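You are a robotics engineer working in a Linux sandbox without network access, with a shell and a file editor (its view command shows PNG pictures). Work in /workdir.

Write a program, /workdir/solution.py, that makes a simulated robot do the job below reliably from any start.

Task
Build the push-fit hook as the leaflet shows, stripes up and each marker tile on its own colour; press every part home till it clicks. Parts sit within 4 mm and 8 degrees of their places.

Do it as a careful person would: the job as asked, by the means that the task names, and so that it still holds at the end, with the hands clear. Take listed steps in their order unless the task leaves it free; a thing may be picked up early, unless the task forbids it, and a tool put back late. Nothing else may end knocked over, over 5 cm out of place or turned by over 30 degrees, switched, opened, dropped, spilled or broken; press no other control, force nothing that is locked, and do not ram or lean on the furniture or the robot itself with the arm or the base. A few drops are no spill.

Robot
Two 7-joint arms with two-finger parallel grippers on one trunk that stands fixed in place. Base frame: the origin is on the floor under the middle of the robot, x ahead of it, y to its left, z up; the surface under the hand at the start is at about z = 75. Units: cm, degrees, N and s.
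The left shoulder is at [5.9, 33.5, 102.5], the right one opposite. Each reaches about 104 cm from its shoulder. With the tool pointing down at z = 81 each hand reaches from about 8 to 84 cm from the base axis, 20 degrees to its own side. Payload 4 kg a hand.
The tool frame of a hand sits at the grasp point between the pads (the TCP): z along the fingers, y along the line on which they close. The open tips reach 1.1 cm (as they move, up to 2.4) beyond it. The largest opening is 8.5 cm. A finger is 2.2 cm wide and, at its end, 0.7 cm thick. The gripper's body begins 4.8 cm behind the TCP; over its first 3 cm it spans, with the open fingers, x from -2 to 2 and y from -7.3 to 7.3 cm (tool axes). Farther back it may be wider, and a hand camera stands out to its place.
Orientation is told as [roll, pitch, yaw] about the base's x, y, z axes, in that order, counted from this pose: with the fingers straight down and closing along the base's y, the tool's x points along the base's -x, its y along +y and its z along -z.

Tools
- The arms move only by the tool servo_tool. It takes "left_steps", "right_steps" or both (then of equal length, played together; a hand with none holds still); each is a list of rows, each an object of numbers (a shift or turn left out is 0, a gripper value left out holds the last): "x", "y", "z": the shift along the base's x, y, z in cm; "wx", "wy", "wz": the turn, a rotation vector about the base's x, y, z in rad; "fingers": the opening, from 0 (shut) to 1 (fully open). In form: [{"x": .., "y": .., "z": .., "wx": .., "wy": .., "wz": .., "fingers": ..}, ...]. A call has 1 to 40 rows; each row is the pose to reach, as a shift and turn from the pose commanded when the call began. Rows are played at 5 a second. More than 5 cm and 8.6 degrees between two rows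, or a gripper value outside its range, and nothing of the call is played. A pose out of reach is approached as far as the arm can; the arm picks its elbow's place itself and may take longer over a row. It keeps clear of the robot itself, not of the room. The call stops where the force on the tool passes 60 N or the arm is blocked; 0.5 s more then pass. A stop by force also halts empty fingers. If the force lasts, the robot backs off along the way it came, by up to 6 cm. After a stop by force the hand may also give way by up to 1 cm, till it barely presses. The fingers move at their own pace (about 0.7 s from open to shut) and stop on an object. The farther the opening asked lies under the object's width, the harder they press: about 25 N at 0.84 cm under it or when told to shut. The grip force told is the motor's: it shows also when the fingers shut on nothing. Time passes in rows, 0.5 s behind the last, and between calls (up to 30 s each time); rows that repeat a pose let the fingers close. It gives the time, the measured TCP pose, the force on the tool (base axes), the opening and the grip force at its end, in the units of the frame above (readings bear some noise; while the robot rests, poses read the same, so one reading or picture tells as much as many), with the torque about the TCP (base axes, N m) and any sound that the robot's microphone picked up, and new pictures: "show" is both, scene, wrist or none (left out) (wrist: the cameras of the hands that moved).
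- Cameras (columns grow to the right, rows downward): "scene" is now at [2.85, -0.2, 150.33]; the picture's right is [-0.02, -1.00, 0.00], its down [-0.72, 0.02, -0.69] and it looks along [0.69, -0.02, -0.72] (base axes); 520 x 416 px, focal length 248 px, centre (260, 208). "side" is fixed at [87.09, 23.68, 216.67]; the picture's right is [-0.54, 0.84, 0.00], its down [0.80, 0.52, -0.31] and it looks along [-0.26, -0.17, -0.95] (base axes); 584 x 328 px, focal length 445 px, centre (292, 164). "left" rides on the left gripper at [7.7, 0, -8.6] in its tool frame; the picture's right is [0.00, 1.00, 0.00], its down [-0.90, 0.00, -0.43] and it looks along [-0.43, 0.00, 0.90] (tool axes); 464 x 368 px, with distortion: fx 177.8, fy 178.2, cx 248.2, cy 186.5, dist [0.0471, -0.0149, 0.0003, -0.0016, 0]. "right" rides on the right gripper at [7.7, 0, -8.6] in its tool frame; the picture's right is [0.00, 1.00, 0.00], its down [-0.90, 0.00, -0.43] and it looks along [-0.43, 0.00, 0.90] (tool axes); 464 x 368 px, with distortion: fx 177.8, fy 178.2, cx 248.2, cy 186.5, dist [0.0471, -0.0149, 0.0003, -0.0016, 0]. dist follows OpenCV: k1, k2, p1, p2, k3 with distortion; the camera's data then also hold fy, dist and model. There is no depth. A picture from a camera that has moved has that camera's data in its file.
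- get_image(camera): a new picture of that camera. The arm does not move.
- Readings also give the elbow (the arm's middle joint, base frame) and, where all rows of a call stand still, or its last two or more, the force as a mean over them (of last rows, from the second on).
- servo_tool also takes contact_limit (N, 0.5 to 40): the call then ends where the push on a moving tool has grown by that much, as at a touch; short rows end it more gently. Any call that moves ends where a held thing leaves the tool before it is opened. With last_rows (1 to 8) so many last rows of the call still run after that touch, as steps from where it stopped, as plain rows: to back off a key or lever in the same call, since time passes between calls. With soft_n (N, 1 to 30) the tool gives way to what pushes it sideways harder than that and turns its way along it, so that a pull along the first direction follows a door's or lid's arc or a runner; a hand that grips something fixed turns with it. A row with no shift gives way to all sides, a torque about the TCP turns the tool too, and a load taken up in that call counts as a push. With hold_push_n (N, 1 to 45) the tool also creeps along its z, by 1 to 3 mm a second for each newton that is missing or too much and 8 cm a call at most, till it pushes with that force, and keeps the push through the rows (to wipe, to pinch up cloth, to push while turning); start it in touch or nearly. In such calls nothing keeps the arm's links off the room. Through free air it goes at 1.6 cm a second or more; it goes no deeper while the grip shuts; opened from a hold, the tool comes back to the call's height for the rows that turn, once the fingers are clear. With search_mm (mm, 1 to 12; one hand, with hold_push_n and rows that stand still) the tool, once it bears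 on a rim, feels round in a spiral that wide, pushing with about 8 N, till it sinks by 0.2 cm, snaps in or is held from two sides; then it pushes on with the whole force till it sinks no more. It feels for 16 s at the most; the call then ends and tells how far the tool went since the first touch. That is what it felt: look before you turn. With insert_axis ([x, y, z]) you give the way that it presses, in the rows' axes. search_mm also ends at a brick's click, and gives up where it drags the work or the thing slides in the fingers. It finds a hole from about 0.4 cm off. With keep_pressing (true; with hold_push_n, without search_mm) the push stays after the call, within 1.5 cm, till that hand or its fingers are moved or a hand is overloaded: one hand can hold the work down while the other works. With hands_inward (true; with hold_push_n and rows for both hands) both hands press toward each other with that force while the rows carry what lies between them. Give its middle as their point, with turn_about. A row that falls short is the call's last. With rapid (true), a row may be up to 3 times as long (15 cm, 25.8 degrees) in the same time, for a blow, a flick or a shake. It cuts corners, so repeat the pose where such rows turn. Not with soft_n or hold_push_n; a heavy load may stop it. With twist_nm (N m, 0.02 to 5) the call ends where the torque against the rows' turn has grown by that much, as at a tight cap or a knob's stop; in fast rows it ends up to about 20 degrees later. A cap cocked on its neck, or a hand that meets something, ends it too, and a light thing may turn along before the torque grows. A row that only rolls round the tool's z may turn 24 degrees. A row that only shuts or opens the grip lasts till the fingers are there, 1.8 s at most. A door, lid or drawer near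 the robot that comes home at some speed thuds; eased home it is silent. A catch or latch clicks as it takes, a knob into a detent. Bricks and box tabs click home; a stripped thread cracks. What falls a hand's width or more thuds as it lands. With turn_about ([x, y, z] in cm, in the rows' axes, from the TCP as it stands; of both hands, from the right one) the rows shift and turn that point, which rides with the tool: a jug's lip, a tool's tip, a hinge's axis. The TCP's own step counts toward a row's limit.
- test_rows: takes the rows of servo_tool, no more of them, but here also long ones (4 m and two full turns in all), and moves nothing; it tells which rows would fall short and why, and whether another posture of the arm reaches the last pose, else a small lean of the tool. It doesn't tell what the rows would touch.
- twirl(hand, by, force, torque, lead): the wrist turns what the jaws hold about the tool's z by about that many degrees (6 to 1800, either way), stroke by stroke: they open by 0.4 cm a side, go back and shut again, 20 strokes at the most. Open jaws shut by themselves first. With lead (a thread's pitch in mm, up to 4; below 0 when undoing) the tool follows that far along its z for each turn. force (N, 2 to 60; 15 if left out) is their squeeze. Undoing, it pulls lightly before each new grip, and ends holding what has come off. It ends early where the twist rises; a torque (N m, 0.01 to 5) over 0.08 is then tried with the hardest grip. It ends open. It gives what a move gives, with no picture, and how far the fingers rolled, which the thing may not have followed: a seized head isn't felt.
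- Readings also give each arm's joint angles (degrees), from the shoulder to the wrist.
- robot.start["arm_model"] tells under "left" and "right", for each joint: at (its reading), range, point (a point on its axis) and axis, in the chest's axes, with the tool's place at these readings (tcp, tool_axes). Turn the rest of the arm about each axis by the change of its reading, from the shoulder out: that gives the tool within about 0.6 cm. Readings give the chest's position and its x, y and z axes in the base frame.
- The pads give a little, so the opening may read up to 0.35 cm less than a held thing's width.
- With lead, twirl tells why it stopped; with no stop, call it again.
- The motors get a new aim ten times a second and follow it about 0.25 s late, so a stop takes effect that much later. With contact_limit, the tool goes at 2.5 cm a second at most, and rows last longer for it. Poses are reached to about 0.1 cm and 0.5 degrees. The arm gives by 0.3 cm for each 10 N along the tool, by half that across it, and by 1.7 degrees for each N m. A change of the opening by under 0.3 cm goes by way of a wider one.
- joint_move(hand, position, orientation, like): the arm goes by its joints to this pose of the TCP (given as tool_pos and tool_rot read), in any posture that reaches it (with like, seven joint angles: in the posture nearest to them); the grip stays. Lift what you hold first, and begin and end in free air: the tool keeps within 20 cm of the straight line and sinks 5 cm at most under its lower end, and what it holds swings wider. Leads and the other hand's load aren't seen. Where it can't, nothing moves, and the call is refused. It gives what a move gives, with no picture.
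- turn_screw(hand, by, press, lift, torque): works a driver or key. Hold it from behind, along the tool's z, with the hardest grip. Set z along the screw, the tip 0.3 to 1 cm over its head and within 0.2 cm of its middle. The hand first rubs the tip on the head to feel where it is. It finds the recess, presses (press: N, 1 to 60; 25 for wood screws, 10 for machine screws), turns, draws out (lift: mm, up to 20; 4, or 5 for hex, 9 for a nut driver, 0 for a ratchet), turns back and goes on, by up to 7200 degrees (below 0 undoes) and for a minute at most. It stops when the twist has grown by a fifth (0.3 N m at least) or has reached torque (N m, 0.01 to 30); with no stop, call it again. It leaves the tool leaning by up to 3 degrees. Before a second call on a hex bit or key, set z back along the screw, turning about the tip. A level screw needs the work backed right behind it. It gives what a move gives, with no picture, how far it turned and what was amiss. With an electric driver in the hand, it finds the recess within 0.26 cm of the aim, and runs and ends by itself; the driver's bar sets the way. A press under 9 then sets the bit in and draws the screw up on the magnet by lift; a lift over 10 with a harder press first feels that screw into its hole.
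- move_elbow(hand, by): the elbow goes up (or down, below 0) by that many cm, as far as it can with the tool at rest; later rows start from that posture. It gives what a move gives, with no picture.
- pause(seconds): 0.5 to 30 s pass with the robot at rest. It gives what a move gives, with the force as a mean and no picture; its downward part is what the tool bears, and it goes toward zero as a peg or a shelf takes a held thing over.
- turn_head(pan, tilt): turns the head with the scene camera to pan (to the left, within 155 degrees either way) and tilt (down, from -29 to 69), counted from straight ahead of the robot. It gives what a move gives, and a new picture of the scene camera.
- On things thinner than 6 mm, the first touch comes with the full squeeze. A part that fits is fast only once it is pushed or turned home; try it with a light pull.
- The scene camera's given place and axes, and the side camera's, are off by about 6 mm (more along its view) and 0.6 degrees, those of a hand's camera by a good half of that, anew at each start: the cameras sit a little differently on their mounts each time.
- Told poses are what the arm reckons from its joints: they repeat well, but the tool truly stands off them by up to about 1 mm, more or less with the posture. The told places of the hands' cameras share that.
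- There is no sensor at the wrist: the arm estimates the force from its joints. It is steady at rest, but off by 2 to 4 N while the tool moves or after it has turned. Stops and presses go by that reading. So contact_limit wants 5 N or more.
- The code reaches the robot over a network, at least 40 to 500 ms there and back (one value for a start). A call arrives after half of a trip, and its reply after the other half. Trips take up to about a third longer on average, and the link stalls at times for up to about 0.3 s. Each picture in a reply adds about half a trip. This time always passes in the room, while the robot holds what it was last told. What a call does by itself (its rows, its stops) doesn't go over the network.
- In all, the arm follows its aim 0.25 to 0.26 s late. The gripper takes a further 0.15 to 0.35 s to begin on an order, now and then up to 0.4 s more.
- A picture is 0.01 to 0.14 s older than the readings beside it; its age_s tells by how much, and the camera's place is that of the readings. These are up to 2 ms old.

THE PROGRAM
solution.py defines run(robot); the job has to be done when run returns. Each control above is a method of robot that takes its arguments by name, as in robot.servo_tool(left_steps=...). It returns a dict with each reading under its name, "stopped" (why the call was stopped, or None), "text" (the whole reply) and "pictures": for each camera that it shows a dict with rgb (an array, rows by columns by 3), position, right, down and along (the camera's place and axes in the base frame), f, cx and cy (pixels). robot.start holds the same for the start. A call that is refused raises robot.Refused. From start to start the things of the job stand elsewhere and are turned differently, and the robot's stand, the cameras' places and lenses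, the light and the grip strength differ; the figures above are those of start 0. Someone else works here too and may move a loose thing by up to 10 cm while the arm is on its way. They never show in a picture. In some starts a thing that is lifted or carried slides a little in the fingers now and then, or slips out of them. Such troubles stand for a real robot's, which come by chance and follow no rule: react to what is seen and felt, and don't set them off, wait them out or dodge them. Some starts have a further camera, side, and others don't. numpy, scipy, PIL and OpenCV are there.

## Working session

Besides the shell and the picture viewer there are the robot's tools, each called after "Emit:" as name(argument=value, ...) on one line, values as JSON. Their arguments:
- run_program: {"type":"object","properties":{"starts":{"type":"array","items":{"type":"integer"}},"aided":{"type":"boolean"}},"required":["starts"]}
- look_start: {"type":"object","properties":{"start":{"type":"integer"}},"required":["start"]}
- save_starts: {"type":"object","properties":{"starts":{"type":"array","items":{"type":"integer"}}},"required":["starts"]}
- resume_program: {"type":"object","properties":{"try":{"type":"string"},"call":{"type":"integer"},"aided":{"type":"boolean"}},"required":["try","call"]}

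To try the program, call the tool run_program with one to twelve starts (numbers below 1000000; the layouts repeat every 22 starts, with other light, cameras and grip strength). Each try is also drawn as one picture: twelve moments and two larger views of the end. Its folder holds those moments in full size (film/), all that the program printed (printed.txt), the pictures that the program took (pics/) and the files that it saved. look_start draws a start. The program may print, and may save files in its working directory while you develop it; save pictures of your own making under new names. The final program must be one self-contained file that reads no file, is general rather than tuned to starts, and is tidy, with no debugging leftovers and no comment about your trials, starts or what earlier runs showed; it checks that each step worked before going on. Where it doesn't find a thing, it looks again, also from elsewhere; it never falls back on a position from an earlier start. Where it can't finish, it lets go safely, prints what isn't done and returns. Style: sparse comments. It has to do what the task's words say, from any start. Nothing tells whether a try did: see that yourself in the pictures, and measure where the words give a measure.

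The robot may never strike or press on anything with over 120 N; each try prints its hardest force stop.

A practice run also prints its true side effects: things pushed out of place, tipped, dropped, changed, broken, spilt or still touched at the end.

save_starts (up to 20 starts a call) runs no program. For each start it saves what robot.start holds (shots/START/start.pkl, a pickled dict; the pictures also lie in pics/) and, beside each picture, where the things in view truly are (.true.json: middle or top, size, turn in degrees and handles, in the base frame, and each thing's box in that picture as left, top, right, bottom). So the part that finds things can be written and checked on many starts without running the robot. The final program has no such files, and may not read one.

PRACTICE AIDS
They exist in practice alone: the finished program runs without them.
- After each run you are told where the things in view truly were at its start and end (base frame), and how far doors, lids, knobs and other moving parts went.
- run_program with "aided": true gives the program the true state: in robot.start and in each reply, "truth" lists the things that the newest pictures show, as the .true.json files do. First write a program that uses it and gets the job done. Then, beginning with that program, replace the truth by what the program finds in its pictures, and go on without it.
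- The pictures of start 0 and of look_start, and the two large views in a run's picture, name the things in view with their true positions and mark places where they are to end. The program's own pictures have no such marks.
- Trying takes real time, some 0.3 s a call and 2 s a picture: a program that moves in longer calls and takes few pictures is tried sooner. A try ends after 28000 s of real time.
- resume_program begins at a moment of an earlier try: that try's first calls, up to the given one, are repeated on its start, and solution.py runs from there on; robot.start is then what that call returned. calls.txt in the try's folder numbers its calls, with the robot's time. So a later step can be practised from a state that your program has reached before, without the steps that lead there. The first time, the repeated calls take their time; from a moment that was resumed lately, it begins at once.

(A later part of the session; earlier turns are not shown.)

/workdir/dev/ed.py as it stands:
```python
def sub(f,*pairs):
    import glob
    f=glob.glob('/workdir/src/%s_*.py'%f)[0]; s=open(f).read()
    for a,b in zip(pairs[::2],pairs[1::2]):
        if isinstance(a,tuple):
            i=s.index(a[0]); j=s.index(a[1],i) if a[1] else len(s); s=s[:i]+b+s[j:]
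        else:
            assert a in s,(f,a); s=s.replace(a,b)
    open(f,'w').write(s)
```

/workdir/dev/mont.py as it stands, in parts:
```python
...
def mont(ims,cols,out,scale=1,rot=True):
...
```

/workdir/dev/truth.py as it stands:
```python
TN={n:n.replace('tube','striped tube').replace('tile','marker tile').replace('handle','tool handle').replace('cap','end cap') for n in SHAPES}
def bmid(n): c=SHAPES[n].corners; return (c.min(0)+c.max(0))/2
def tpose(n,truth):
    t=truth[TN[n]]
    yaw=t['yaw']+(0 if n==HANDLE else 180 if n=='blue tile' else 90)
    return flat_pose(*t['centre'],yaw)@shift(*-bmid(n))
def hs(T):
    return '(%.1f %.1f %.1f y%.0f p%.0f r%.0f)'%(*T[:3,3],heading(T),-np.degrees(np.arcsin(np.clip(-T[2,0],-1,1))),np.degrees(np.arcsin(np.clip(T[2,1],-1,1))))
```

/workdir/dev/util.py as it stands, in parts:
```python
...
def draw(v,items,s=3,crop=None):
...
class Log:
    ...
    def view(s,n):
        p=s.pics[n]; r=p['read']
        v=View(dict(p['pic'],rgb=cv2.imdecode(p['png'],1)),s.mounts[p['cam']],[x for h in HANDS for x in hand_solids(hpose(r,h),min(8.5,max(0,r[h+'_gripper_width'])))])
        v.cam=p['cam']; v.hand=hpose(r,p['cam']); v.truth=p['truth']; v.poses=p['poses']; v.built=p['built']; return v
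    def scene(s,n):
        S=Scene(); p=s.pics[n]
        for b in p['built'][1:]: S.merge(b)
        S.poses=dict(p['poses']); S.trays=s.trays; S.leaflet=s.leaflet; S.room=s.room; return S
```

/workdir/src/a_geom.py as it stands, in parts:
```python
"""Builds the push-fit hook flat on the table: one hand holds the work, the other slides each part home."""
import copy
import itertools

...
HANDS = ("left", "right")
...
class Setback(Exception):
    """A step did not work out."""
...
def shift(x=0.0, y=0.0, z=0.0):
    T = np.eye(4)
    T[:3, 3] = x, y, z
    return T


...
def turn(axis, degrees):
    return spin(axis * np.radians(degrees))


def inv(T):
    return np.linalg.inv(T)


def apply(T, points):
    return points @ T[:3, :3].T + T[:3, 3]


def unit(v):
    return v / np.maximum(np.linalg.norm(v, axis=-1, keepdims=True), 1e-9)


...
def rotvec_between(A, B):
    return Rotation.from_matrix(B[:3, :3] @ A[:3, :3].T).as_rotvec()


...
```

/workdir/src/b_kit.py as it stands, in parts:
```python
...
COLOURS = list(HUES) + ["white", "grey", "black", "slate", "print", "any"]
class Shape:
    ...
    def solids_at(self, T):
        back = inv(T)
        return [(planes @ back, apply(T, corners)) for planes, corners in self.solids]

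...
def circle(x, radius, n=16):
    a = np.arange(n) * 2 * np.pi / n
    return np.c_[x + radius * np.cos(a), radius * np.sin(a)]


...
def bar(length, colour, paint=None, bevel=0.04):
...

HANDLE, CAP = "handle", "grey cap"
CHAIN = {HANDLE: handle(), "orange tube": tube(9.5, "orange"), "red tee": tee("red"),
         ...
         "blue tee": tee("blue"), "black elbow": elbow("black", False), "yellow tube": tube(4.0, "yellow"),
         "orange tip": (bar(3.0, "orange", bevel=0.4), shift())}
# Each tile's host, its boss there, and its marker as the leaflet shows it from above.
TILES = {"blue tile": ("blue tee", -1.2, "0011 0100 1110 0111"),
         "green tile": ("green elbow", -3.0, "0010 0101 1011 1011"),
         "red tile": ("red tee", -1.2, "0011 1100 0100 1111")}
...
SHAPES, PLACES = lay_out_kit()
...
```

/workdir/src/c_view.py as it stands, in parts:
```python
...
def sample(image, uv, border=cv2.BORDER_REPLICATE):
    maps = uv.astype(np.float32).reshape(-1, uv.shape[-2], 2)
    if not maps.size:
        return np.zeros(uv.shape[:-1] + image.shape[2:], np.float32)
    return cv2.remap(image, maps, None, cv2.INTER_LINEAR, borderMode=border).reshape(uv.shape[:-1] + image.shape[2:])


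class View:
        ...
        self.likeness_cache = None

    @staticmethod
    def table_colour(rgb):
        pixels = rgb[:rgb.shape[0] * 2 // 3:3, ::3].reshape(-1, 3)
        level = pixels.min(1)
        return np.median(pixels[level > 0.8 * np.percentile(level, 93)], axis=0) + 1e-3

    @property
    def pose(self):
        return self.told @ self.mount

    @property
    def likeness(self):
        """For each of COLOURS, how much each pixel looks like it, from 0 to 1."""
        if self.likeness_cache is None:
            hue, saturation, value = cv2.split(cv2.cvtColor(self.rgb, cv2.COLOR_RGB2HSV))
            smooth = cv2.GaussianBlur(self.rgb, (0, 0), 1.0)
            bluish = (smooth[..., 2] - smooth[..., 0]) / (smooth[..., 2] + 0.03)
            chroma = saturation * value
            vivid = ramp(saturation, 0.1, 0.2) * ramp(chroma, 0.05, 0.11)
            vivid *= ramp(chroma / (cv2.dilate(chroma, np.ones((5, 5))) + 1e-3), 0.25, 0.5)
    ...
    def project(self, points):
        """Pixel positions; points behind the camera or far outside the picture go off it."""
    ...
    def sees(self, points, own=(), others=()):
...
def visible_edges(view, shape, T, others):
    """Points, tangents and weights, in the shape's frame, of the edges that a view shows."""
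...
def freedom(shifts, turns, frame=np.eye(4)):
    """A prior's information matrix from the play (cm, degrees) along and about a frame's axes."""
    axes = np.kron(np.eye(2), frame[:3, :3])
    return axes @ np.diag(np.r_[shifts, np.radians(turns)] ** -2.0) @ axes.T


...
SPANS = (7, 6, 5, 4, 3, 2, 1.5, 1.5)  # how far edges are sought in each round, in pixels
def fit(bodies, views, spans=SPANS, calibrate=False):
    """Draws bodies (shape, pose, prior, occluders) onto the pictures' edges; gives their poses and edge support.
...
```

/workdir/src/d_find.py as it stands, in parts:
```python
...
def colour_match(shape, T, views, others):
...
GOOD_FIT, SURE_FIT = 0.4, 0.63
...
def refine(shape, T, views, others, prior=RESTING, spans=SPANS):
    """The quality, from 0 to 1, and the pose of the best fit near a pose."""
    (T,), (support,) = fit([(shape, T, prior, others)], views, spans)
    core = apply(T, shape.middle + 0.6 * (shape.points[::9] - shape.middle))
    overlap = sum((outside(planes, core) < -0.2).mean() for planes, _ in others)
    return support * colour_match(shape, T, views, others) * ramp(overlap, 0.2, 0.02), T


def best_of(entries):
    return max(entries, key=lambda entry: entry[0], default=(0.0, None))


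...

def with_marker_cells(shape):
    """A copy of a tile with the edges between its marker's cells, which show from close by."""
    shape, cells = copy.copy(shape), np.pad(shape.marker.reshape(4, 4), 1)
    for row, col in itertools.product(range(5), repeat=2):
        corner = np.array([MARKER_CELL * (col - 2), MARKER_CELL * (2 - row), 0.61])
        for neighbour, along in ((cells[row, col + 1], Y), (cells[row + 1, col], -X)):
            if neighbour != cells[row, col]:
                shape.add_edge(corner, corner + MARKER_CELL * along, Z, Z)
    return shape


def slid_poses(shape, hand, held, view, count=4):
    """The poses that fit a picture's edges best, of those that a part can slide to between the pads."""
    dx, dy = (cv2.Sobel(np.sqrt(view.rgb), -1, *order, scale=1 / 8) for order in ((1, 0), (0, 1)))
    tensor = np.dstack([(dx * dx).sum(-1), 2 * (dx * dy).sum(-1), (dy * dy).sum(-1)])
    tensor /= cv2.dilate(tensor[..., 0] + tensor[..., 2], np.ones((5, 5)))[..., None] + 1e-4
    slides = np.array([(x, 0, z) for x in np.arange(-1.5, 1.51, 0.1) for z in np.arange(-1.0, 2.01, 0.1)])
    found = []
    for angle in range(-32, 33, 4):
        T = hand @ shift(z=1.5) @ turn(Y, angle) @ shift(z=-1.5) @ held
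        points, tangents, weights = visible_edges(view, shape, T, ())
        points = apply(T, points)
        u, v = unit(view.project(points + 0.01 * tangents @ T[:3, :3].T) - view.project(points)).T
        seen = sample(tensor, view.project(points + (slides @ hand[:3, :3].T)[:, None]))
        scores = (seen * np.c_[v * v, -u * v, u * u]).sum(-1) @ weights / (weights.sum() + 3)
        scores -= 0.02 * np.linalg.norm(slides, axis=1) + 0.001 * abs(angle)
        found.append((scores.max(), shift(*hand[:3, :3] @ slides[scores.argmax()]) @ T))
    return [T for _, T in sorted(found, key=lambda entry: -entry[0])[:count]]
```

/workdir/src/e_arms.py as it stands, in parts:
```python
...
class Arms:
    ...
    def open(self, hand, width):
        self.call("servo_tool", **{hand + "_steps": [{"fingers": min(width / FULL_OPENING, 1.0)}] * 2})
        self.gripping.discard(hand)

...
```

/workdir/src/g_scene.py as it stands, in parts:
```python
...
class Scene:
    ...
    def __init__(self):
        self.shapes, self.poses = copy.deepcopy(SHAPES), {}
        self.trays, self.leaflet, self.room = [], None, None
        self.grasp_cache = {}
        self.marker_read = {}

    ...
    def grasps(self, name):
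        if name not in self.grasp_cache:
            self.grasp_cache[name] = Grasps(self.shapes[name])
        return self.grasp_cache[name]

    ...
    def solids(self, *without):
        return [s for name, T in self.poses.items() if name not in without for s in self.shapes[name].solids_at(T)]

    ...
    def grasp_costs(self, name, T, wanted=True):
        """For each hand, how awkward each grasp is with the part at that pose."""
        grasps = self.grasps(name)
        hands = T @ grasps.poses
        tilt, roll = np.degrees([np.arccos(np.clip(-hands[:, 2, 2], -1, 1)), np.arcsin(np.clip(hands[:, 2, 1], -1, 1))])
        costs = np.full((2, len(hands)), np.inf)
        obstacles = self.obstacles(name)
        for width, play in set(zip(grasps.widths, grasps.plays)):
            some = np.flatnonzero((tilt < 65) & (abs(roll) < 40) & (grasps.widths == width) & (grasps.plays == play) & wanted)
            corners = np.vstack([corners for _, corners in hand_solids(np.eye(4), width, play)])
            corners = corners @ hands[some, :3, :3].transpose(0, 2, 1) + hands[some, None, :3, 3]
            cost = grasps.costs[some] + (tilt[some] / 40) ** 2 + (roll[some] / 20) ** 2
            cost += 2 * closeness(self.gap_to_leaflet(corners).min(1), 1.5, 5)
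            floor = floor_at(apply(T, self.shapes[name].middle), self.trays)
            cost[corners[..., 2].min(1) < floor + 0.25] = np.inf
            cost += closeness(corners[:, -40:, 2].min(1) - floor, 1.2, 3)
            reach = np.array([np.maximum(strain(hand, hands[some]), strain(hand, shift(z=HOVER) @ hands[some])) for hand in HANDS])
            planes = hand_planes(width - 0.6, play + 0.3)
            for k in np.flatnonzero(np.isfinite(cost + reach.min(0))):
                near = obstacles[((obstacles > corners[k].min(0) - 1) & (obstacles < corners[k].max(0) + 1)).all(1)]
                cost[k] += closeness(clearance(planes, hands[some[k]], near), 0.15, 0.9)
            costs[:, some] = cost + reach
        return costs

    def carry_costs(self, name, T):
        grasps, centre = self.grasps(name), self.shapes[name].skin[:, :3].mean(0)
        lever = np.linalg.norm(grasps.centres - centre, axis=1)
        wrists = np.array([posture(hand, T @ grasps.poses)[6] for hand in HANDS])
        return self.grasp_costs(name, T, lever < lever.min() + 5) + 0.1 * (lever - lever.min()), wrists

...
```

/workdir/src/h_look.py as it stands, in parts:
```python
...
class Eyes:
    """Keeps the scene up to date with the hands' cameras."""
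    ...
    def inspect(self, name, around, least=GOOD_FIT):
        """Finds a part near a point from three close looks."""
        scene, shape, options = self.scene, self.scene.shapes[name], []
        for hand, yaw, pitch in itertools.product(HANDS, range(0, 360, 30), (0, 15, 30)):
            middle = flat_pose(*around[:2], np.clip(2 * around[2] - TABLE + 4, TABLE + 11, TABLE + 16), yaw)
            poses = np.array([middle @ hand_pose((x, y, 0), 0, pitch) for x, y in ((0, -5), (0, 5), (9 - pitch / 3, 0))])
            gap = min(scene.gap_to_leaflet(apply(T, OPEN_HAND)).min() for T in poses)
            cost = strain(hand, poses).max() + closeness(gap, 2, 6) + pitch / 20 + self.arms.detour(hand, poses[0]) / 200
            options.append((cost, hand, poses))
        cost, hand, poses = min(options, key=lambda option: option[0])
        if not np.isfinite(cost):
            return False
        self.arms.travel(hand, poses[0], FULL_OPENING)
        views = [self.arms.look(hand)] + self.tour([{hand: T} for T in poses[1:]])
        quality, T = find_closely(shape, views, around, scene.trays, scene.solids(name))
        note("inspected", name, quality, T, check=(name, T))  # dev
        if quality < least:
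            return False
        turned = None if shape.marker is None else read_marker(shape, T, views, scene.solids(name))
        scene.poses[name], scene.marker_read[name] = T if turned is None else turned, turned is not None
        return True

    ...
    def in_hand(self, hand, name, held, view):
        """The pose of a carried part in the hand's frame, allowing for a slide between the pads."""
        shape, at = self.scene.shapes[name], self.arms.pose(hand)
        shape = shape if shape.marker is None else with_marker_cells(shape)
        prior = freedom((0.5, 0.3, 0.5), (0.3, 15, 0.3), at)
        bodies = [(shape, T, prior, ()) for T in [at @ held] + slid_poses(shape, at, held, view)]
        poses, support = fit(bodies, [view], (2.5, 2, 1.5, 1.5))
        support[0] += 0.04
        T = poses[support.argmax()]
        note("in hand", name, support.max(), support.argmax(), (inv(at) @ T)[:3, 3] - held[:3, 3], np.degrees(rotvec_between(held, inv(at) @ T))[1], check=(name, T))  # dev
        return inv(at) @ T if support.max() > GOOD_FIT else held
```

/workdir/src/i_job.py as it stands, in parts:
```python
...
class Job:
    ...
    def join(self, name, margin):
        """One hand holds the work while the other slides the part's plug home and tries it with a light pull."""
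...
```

View /workdir/tmp/a.png

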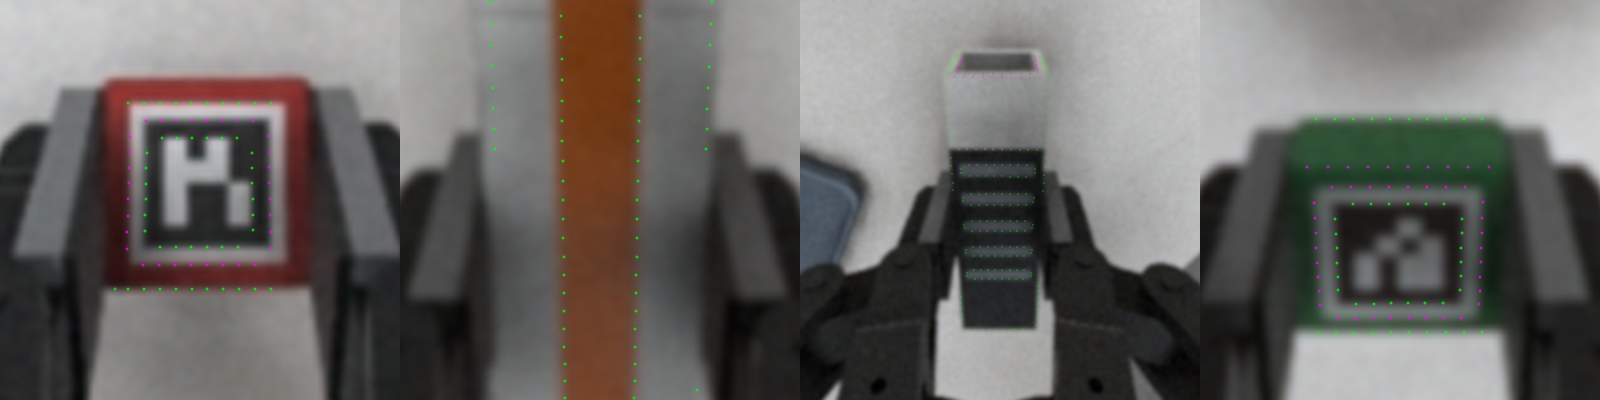

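```bash
cd /workdir && export OMP_NUM_THREADS=1 && cat > dev/moved.py <<'E'
from util import *
for r in sys.argv[1:]:
    l=Log(r); last={}; print('--',r)
    for n,p in l.pics.items():
        o=[]
        for k,t in p['truth'].items():
            c=np.array(t.get('centre',t.get('top',[0,0,0])))
            if k in last and np.linalg.norm(c-last[k][1])>0.15 and (k not in TN.values() or min(np.linalg.norm(np.array(p['read'][h+'_tool_pos'])-c) for h in HANDS)>13 ): o.append('%s(%d) %s'%(k[:14],last[k][0],np.round(c-last[k][1],1)))
            last[k]=(n,c)
        if o: print(n,'; '.join(o[:4]))
    print(sorted(set(last)-set(TN.values())))
E
python dev/moved.py 009_start{1,2,9,21} | cut -c1-250
```

```text
-- 009_start1
65 tool handle(55) [ 0.1  0.1 -3.2]
104 orange striped(96) [-0.1  0.1 -5.2]
186 red tee(177) [ 0.1  0.  -6.6]
['fittings tray', 'push-fit hook leaflet', 'table scale', 'table scale tare button', 'tube tray']
-- 009_start2
55 blue marker ti(47) [-0.1 -0.1 -4.4]
74 red marker til(66) [-0.1  0.  -4.8]
89 tool handle(79) [-0.1  0.2 -6.5]
102 orange striped(94) [ 0.   0.  -5.1]
138 red tee(129) [-0.2  0.1 -6.6]
298 tool handle(293) [-25.4  12.    1.3]; purple striped(293) [-0.6  1.   0. ]; teal striped t(293) [-1.2  0.9  0. ]; yellow striped(293) [-1.1  2.   0. ]
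307 tool handle(298) [ 0.1 -0.3 -1.3]
['fittings tray', 'push-fit hook leaflet', 'table scale', 'table scale tare button', 'tube tray']
-- 009_start9
75 tool handle(67) [ 0.1 -0.1 -3. ]
88 orange striped(80) [ 0.   0.  -5.1]
117 red tee(110) [ 0.  -0.2  0. ]
147 green elbow(142) [0.2 7.3 0. ]; blue tee(142) [-1.7  5.5  0. ]; black elbow(142) [0.4 5.7 0. ]; red marker til(142) [0.7 4.1 0. ]
176 red tee(160) [ 0.  -0.2 -0.1]
322 red tee(314) [ 0.  -0.2 -5.1]
['fittings tray', 'push-fit hook leaflet', 'table scale', 'table scale tare button', 'tube tray', 'violet test lamp']
-- 009_start21
59 red marker til(49) [ 7.7  0.1 -0.2]
115 red marker til(106) [ 0.5  0.5 -3.1]
129 tool handle(120) [ 0.1  0.  -6.6]
142 orange striped(134) [ 0.1 -0.1 -5.2]
178 red tee(169) [ 0.1 -0.1 -6.5]
338 tool handle(333) [-32.3   9.6   0. ]; teal striped t(333) [-0.2  0.1  0. ]; yellow striped(333) [-0.2  0.3  0. ]; orange tip(333) [-0.1  0.2  0. ]
347 tool handle(338) [ 0.3 -0.8  0. ]
367 tool handle(362) [ 31.5 -11.5   4.9]
376 red tee(367) [ 0.1  0.  -4.9]
['fittings tray', 'push-fit hook leaflet', 'table scale', 'table scale tare button', 'tube tray']
```

```bash
cd /workdir && export OMP_NUM_THREADS=1 && cat > dev/pic.py <<'E'
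from util import *
I=[];L={}
for a in sys.argv[1:]:
    r,n=a.split(':'); l=L.get(r) or Log(r); L[r]=l
    I.append(cv2.imdecode(l.pics[int(n)]['png'],1))
mont(I,min(4,len(I)),'/workdir/tmp/a.png',1,False)
E
python dev/pic.py 009_start9:140 009_start9:142 009_start9:147 009_start9:153; ls runs/009_start9 runs/009_start9/film; grep "^14[56] " runs/009_start9/raw.txt | cut -c700-1400
```

```text
runs/009_start9:
calls.txt
film
film.png
log.pkl
out.txt
pics
printed.txt
raw.txt
solution.py

runs/009_start9/film:
00_0s.png
01_26s.png
02_73s.png
03_96s.png
04_124s.png
05_155s.png
06_213s.png
07_273s.png
08_347s.png
09_445s.png
10_554s.png
11_683s.png
, -25.7] | right_elbow: [41.0, -38.92, 125.1] | right joints allow a turn about the tool's z of: [170.0, -220.0] | chest position: [-0.02, 0.0, 102.49] | chest axes: [[1.0, 0.0, 0.0], [0.0, 1.0, 0.0], [0.0, 0.0, 1.0]] | head pan, tilt: [0.0, 50.5]
 71.0, 46.3] | right_elbow: [41.42, -29.61, 125.1] | right joints allow a turn about the tool's z of: [260.0, -140.0] | chest position: [-0.02, 0.0, 102.49] | chest axes: [[1.0, 0.0, 0.0], [0.0, 1.0, 0.0], [0.0, 0.0, 1.0]] | head pan, tilt: [0.0, 50.5]
```

View /workdir/tmp/a.png

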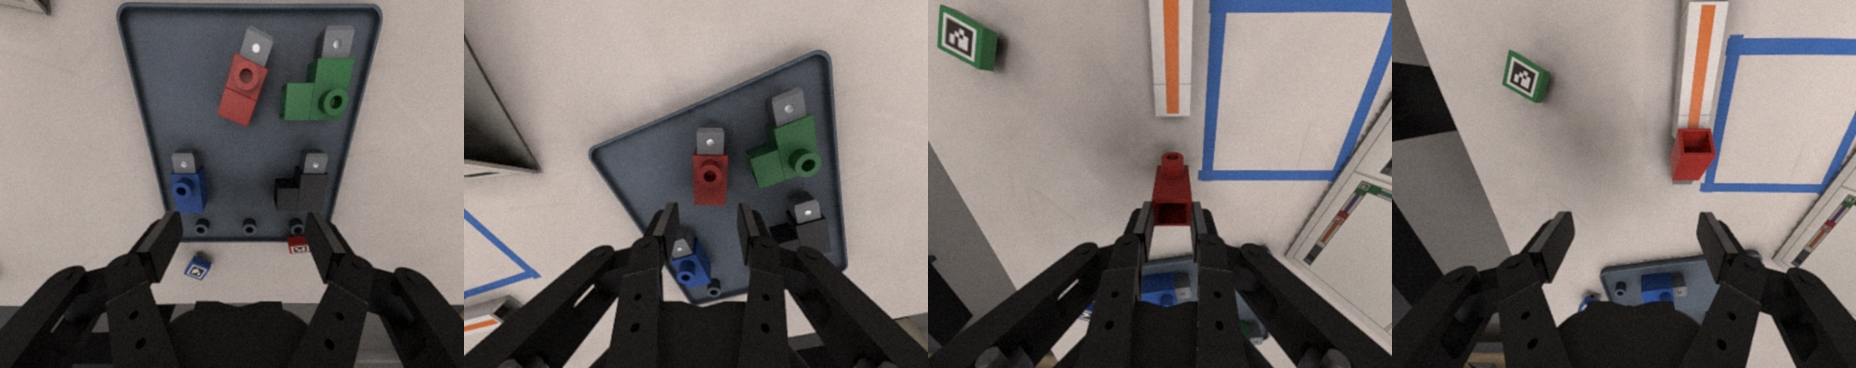

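```bash
cd /workdir && export OMP_NUM_THREADS=1 && cat > dev/crop.py <<'E'
from util import *
# crop.py run:call:name[:scale]
I=[];L={}
for a in sys.argv[1:]:
    r,n,name,*k=a.split(':'); l=L.get(r) or Log(r); L[r]=l; name=name.replace('_',' ')
    v=l.view(int(n)); I.append(draw(v,[],int(k[0]) if k else 4,(np.array(v.truth[TN[name]]['centre'],float),160)))
mont(I,min(5,len(I)),'/workdir/tmp/a.png',1,False)
E
python dev/crop.py 009_start9:{279,281,283,301,303}:red_tee 009_start9:305:red_tee 009_start9:{33,35,37}:grey_cap 009_start9:33:orange_tip
```

```text
(no output)
```

View /workdir/tmp/a.png

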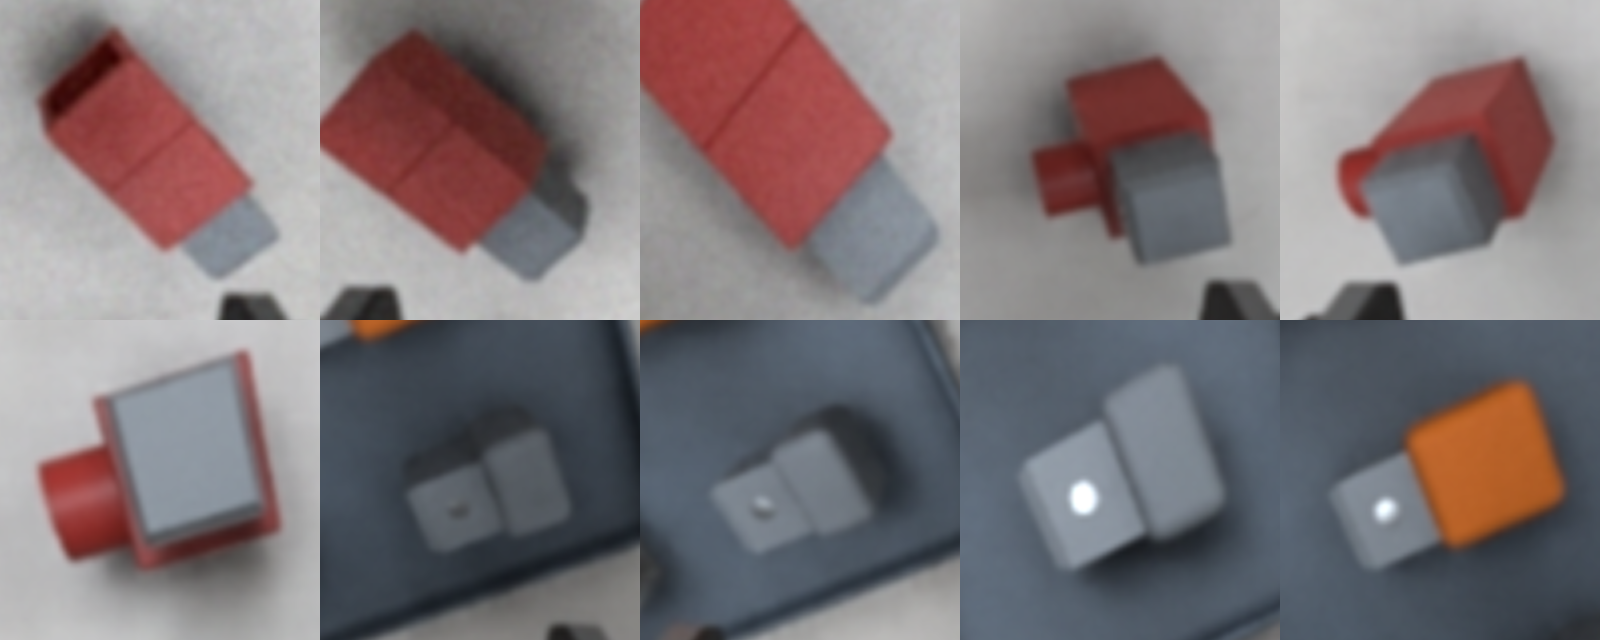

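```bash
cd /workdir && export OMP_NUM_THREADS=1 && cat > dev/t8.py <<'E'
from util import *
patch=np.c_[np.vstack([circle(1.0,r,8) for r in (0.1,0.25,0.42)]),np.full(24,1.1)]
A=np.c_[patch[:,:2],np.ones(24)]; P=np.eye(24)-A@np.linalg.pinv(A)
for r in ['009_start%d'%s for s in (1,2,3,9,15,21)]:
    l=Log(r); ns=sorted(l.pics)
    for n,tag,(name,T) in l.fits:
        if tag=='inspected' and (name==CAP or (r=='009_start9' and n in (140,283,305))):
            V=[l.view(k) for k in ns[ns.index(n)-2:ns.index(n)+1]]
            for nm,TT in [(name,T)]+([('orange tip',refine(SHAPES['orange tip'],V[0].poses['orange tip'],V,[])[1])] if name==CAP else []):
                o=[]
                for k in range(4):
                    O=TT@turn(X,90*k); p=apply(O,patch); c=[]
                    for v in V:
                        f=unit(v.pose[:3,3]-p[0])@O[:3,2]
                        if f>0.3 and v.sees(p,SHAPES[nm].solids_at(O)).all():
                            s=sample(v.rgb,v.project(p)).mean(-1); c.append('%.3f(%.1f)'%((P@s).std()/s.mean(),f))
                    o.append(' '.join(c))
                print(r,nm,' | '.join(o))
E
python dev/t8.py
```

```text
009_start1 grey cap 0.096(0.9) 0.106(0.9) 0.275(1.0) | 0.017(0.4) |  | 
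009_start1 orange tip 0.194(1.0) 0.118(0.8) 0.273(0.9) |  |  | 0.009(0.3)
009_start2 grey cap 0.101(0.9) 0.120(0.9) 0.246(1.0) | 0.020(0.4) |  | 
009_start2 orange tip 0.185(1.0) 0.125(0.8) |  |  | 0.021(0.3)
009_start3 grey cap 0.046(0.9) 0.078(0.9) 0.221(1.0) | 0.026(0.4) |  | 
009_start3 orange tip 0.185(1.0) 0.145(0.9) |  |  | 
009_start9 grey cap 0.077(0.9) 0.095(0.9) 0.233(1.0) | 0.009(0.4) |  | 
009_start9 orange tip 0.214(1.0) 0.118(0.8) |  |  | 0.011(0.3)
009_start9 red tee 0.144(0.9) 0.158(0.9) 0.233(1.0) |  |  | 0.020(0.3)
009_start9 red tee  | 0.012(0.4) | 0.016(0.8) 0.011(1.0) | 
009_start9 red tee  |  | 0.007(0.4) | 0.009(0.5)
009_start15 grey cap 0.058(0.9) 0.085(0.9) 0.232(1.0) | 0.023(0.3) |  | 
009_start15 orange tip 0.101(0.9) 0.071(0.8) 0.244(0.9) |  |  | 0.011(0.3)
009_start21 grey cap 0.105(0.9) 0.105(0.9) 0.268(1.0) | 0.024(0.4) |  | 
009_start21 orange tip 0.193(1.0) 0.116(0.8) |  |  | 0.031(0.3)
```

```bash
cd /workdir && export OMP_NUM_THREADS=1 && python - <<'E'
import sys; sys.path.insert(0,'dev')
from ed import sub
sub('a','import copy\n','import contextlib\nimport copy\n')
sub('b','HANDLE, CAP = "handle", "grey cap"','HANDLE, TIP, CAP = "handle", "orange tip", "grey cap"',
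 '"orange tip": (bar(','TIP: (bar(',
 '''    @property
    def points(self):''','''    @property
    def balance_point(self):
        return np.average(self.skin[:, :3], axis=0, weights=self.skin[:, 6])

    @property
    def points(self):''')
sub('d','''    core = apply(T, shape.middle + 0.6 * (shape.points[::9] - shape.middle))
''','''    body = apply(T, shape.solids[0][1])
    core = np.vstack([body.mean(0) + share * (body - body.mean(0)) for share in (0.2, 0.6)])
''',
('def with_marker_cells','def with_marker_cells'),'''def read_button(shape, T, views):
    """A plain bar's pose, rolled so that its top is the face of the plug that bears the metal button."""
    patch = np.c_[np.vstack([circle(1.0, radius, 8) for radius in (0.1, 0.25, 0.42)]), np.full(24, 1.1)]
    without_shading = np.eye(24) - patch @ np.linalg.pinv(patch)

    def contrast(option):
        points = apply(option, patch)
        seen = [sample(view.rgb, view.project(points)).mean(-1) for view in views
                if unit(view.pose[:3, 3] - points[0]) @ option[:3, 2] > 0.3 and view.sees(points, shape.solids_at(T)).all()]
        return max(((without_shading @ levels).std() / levels.mean() for levels in seen), default=0.055 + 0.01 * option[2, 2])

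    return max((T @ turn(X, roll) for roll in (0, 90, 180, 270)), key=contrast)


''',
('def slid_poses',None),'''def slid_poses(shape, hand, held, view, count=4):
    """The poses that fit a picture's edges best, of those that a part can slide to between the pads."""
    dx, dy = (cv2.Sobel(np.sqrt(view.rgb), -1, *order, scale=1 / 8) for order in ((1, 0), (0, 1)))
    tensor = np.dstack([(dx * dx).sum(-1), 2 * (dx * dy).sum(-1), (dy * dy).sum(-1)])
    tensor /= cv2.dilate(tensor[..., 0] + tensor[..., 2], np.ones((5, 5)))[..., None] + 1e-4
    slides = np.array([(x, 0, z) for x in np.arange(-1.5, 1.51, 0.1) for z in np.arange(-1.0, 2.41, 0.1)]) @ hand[:3, :3].T
    T = hand @ held
    points, tangents, weights = visible_edges(view, shape, T, ())
    points = apply(T, points)
    u, v = unit(view.project(points + 0.01 * tangents @ T[:3, :3].T) - view.project(points)).T
    seen = sample(tensor, view.project(points + slides[:, None]))
    scores = (seen * np.c_[v * v, -u * v, u * u]).sum(-1) @ weights / (weights.sum() + 3) - 0.02 * np.linalg.norm(slides, axis=1)
    for _ in range(count):
        slide = slides[scores.argmax()]
        yield shift(*slide) @ T
        scores[np.linalg.norm(slides - slide, axis=1) < 0.45] = -np.inf
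''')
sub('g','''        grasps, centre = self.grasps(name), self.shapes[name].skin[:, :3].mean(0)
        lever = np.linalg.norm(grasps.centres - centre, axis=1)
''','''        grasps = self.grasps(name)
        lever = np.linalg.norm(grasps.centres - self.shapes[name].balance_point, axis=1)
''','+ 0.1 * (lever - lever.min())','+ 0.3 * (lever - lever.min())',
'self.marker_read = {}','self.marker_read = dict.fromkeys(SHAPES, False)')
sub('h','''        turned = None if shape.marker is None''','''        if name in (TIP, CAP):
            T = read_button(shape, T, views)
        turned = None if shape.marker is None''',
('        shape = shape if shape.marker is None else with_marker',None),'''        shape = with_marker_cells(shape) if self.scene.marker_read[name] else shape
        prior = freedom((0.5, 0.3, 0.5), (0.3, 3, 0.3), at)
        fits = [refine(shape, T, [view], (), prior, (2.5, 2, 1.5, 1.5)) for T in [at @ held, *slid_poses(shape, at, held, view)]]
        quality, T = best_of([(fits[0][0] + 0.03, fits[0][1])] + fits)
        note("in hand", name, np.array([q for q, _ in fits]), (inv(at) @ T)[:3, 3] - held[:3, 3], np.degrees(rotvec_between(held, inv(at) @ T))[1], check=(name, T))  # dev
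        if quality < GOOD_FIT:
            raise Setback(f"the {name} has turned in the fingers")
        return inv(at) @ T
''')
E
cat > dev/t9.py <<'E'
from util import *
import re
# replay all in-hand looks
class A: pass
def note(*a,check=None):
    n,T=check; t=TR[TN[n]]
    print(R,N,*a[1:4],'%.1f'%a[4],'ERR',apply(T,bmid(n))-t['centre'],t.get('tilt'))
import util; util.note=note
for R in sys.argv[1:]:
    l=Log(R); out=open('/workdir/runs/%s/out.txt'%R).read()
    for N,tag,(name,T) in l.fits:
        if tag=='in hand':
            v=l.view(N); TR=v.truth; S=l.scene(N)
            line=[x for x in out.splitlines() if x.startswith('[%d '%N) and 'in hand' in x][0]
            m=re.search(r'\[([^\[\]]*)\] (\S+) ERR',line); d=np.array(m.group(1).split(),float); ang=float(m.group(2))
            H=inv(v.hand)@T; held=turn(Y,-ang)@H; held[:3,3]=H[:3,3]-d
            a=A(); a.pose=lambda h:v.hand
            S.marker_read[name]=name in TILES and not (R=='009_start21')
            try: Eyes(a,S).in_hand(v.cam,name,held,v)
            except Setback as e: print('   ->',e)
E
python dev/t9.py 009_start{1,2,3,9,15,21} 2>&1 | cut -c1-170
```

```text
009_start1 55 handle [0.86 0.86 0.45 0.45 0.5 ] [-0.1  -0.04  0.06] -0.4 ERR [ 0.07 -0.08  0.04] 0
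009_start1 96 orange tube [0.74 0.74 0.56 0.51 0.6 ] [-0.08  0.02  0.06] -0.4 ERR [-0.01 -0.06 -0.03] 89
009_start1 177 red tee [0.56 0.57 0.57 0.4  0.32] [-0.02 -0.05 -0.  ] 0.7 ERR [ 0.02 -0.09  0.03] 90
009_start2 47 blue tile [0.79 0.79 0.79 0.78 0.43] [-0.01 -0.02  0.1 ] -0.2 ERR [ 0.12 -0.15 -0.14] 0
009_start2 66 red tile [0.88 0.88 0.88 0.88 0.51] [-0.02  0.04  0.11] -0.1 ERR [ 0.06 -0.21 -0.09] 0
009_start2 79 handle [0.9 0.9 0.5 0.5 0.5] [-0.17  0.07  0.17] -0.4 ERR [ 0.03 -0.1  -0.09] 1
009_start2 94 orange tube [0.7  0.68 0.68 0.62 0.42] [-0.01  0.07  0.07] -0.0 ERR [ 0.07 -0.11 -0.02] 90
009_start2 129 red tee [0.55 0.57 0.39 0.46 0.33] [-0.11  0.06  0.05] -0.1 ERR [ 0.01 -0.14 -0.05] 90
009_start2 298 red tee [0.09 0.   0.04 0.05 0.03] [ 0.1   0.01 -0.06] -0.1 ERR [ 2.12 -2.18  0.66] 74
   -> the red tee has turned in the fingers
009_start3 56 green tile [0.67 0.67 0.67 0.65 0.67] [-0.13 -0.01  0.23] 0.6 ERR [-0.04 -0.03 -0.16] 0
009_start3 74 red tile [0.74 0.75 0.75 0.78 0.53] [-0.17 -0.01  0.37] 1.9 ERR [ 0.08 -0.07 -0.25] 2
009_start3 87 handle [0.69 0.77 0.6  0.41 0.35] [-0.18  0.11  0.04] -1.0 ERR [-0.25  0.02 -0.07] 0
009_start3 100 orange tube [0.6  0.63 0.62 0.55 0.45] [-0.16  0.08  0.07] -0.3 ERR [-0.22 -0.05 -0.1 ] 90
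009_start3 136 red tee [0.59 0.59 0.38 0.25 0.45] [-0.01 -0.03  0.06] 0.6 ERR [-0.01 -0.09 -0.1 ] 90
009_start9 52 green tile [0.64 0.64 0.64 0.65 0.62] [-0.02  0.05  0.05] 0.1 ERR [ 0.05  0.14 -0.01] 0
009_start9 67 handle [0.84 0.84 0.77 0.4  0.41] [-0.05  0.06 -0.08] -0.3 ERR [-0.07  0.1   0.01] 0
009_start9 80 orange tube [0.67 0.68 0.67 0.47 0.38] [ 0.05 -0.02  0.01] 1.0 ERR [-0.04 -0.04 -0.01] 90
009_start9 147 red tee [0.09 0.16 0.08 0.07 0.15] [-1.49  0.01  2.22] -0.6 ERR [ 0.07 -0.59  2.2 ] 12
   -> the red tee has turned in the fingers
009_start9 270 red tee [0.57 0.67 0.6  0.19 0.39] [-0.04  0.01 -0.13] -1.6 ERR [-0.13  0.18 -0.02] 93
009_start9 292 red tee [0.79 0.67 0.79 0.42 0.37] [ 0.03  0.08 -0.03] 1.0 ERR [-0.05  0.14  0.03] 180
009_start9 314 red tee [0.68 0.79 0.79 0.79 0.43] [-0.2   0.05 -0.08] -0.6 ERR [-0.06  0.14  0.02] 90
009_start15 54 blue tile [0.68 0.68 0.67 0.62 0.34] [-0.09  0.08  0.21] -0.1 ERR [ 0.2  -0.04 -0.14] 1
009_start15 67 handle [0.23 0.75 0.8  0.43 0.4 ] [ 0.12 -0.07  0.57] 0.5 ERR [ 0.05 -0.01  0.09] 0
009_start15 80 orange tube [0.38 0.3  0.29 0.24 0.3 ] [-0.06 -0.1   0.07] -0.5 ERR [0.02 0.14 0.34] 90
009_start15 115 red tee [0.49 0.52 0.43 0.34 0.45] [-0.09  0.06  0.07] 0.5 ERR [ 0.08  0.04 -0.  ] 90
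009_start21 106 red tile [0.38 0.63 0.55 0.69 0.62] [-0.22  0.08  0.03] -0.2 ERR [-0.02  0.04 -0.07] 0
009_start21 120 handle [0.74 0.74 0.45 0.61 0.39] [ 0.03  0.04 -0.1 ] -0.8 ERR [-0.11  0.07 -0.07] 0
009_start21 134 orange tube [0.7  0.71 0.54 0.55 0.44] [ 0.11 -0.04 -0.02] 0.6 ERR [-0.03 -0.13  0.04] 90
009_start21 169 red tee [0.55 0.55 0.37 0.38 0.39] [-0.01 -0.05  0.09] 0.7 ERR [-0.07 -0.12 -0.05] 90
009_start21 338 red tee [0.12 0.21 0.22 0.18 0.21] [-0.52  0.02  0.45] -0.0 ERR [ 2.64 -2.61  0.78] 70
   -> the red tee has turned in the fingers
009_start21 367 red tee [0.71 0.71 0.58 0.45 0.28] [-0.02  0.04 -0.09] -0.6 ERR [-0.16  0.06  0.06] 90
```

```bash
cd /workdir && export OMP_NUM_THREADS=1 && python dev/pic.py 009_start15:80 009_start15:115 009_start9:52 009_start3:74; grep "^\[\(75\|80\|8.\) " runs/009_start15/out.txt | cut -c1-150
```

```text
[75 136s] tracked orange tube 0.81 [0.01 0.16] ERR [0.08 0.01 0.  ] y0.3 t0/90
[80 146s] in hand orange tube 0.63 2 [-0.27 -0.1   0.61] -8.34 ERR [-0.11  0.35 -0.71] y-0.1 t9/90
[82 150s] set down 0.04
[84 153s] join left (50.3 9.8 77.7 y120 p-0 r0) (59.9 -6.8 78.0 y120 p-15 r0)
[88 159s] tracked handle 0.87 [0.13 0.4 ] ERR [ 0.15  0.05 -0.  ] y-0.4 t0/0
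```

View /workdir/tmp/a.png

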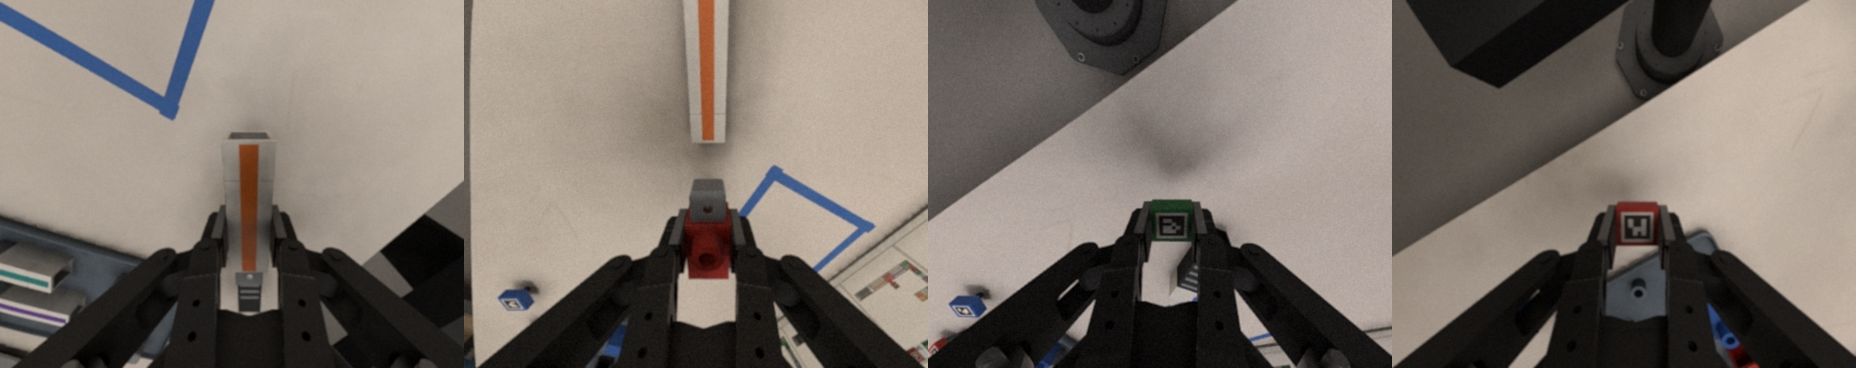

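```bash
cd /workdir && export OMP_NUM_THREADS=1 && python - <<'E'
import sys; sys.path.insert(0,'dev')
from util import *
l=Log('009_start15'); v=l.view(80); n='orange tube'; sh=SHAPES[n]; T=tpose(n,v.truth)
prior = freedom((0.5, 0.3, 0.5), (0.3, 3, 0.3), v.hand)
(T2,),s=fit([(sh,T,prior,())],[v],(2.5,2,1.5,1.5)); print(s,colour_match(sh,T2,[v],()),(T2-T)[:3,3], (inv(v.hand)@T)[:3,3])
(T3,),s=fit([(sh,T,prior,())],[v],SPANS[3:]); print(s,colour_match(sh,T3,[v],()),(T3-T)[:3,3])
c=apply(T,sh.middle)
w=v.likeness[COLOURS.index('white')]
I=[draw(v,[(sh,T2,())],3,(c,330)),draw(v,[(sh,T3,())],3,(c,330))]
v.rgb=np.dstack([w,v.likeness[COLOURS.index('orange')],v.likeness[COLOURS.index('grey')]]); I.append(draw(v,[],3,(c,330)))
mont(I,3,'tmp/a.png',1,False)
E
```

```text
[0.76] 0.9267440102975428 [ 0.13 -0.   -0.  ] [-3.65 -0.01  1.78]
[0.78] 0.9232304346293502 [ 0.13 -0.01 -0.01]
```

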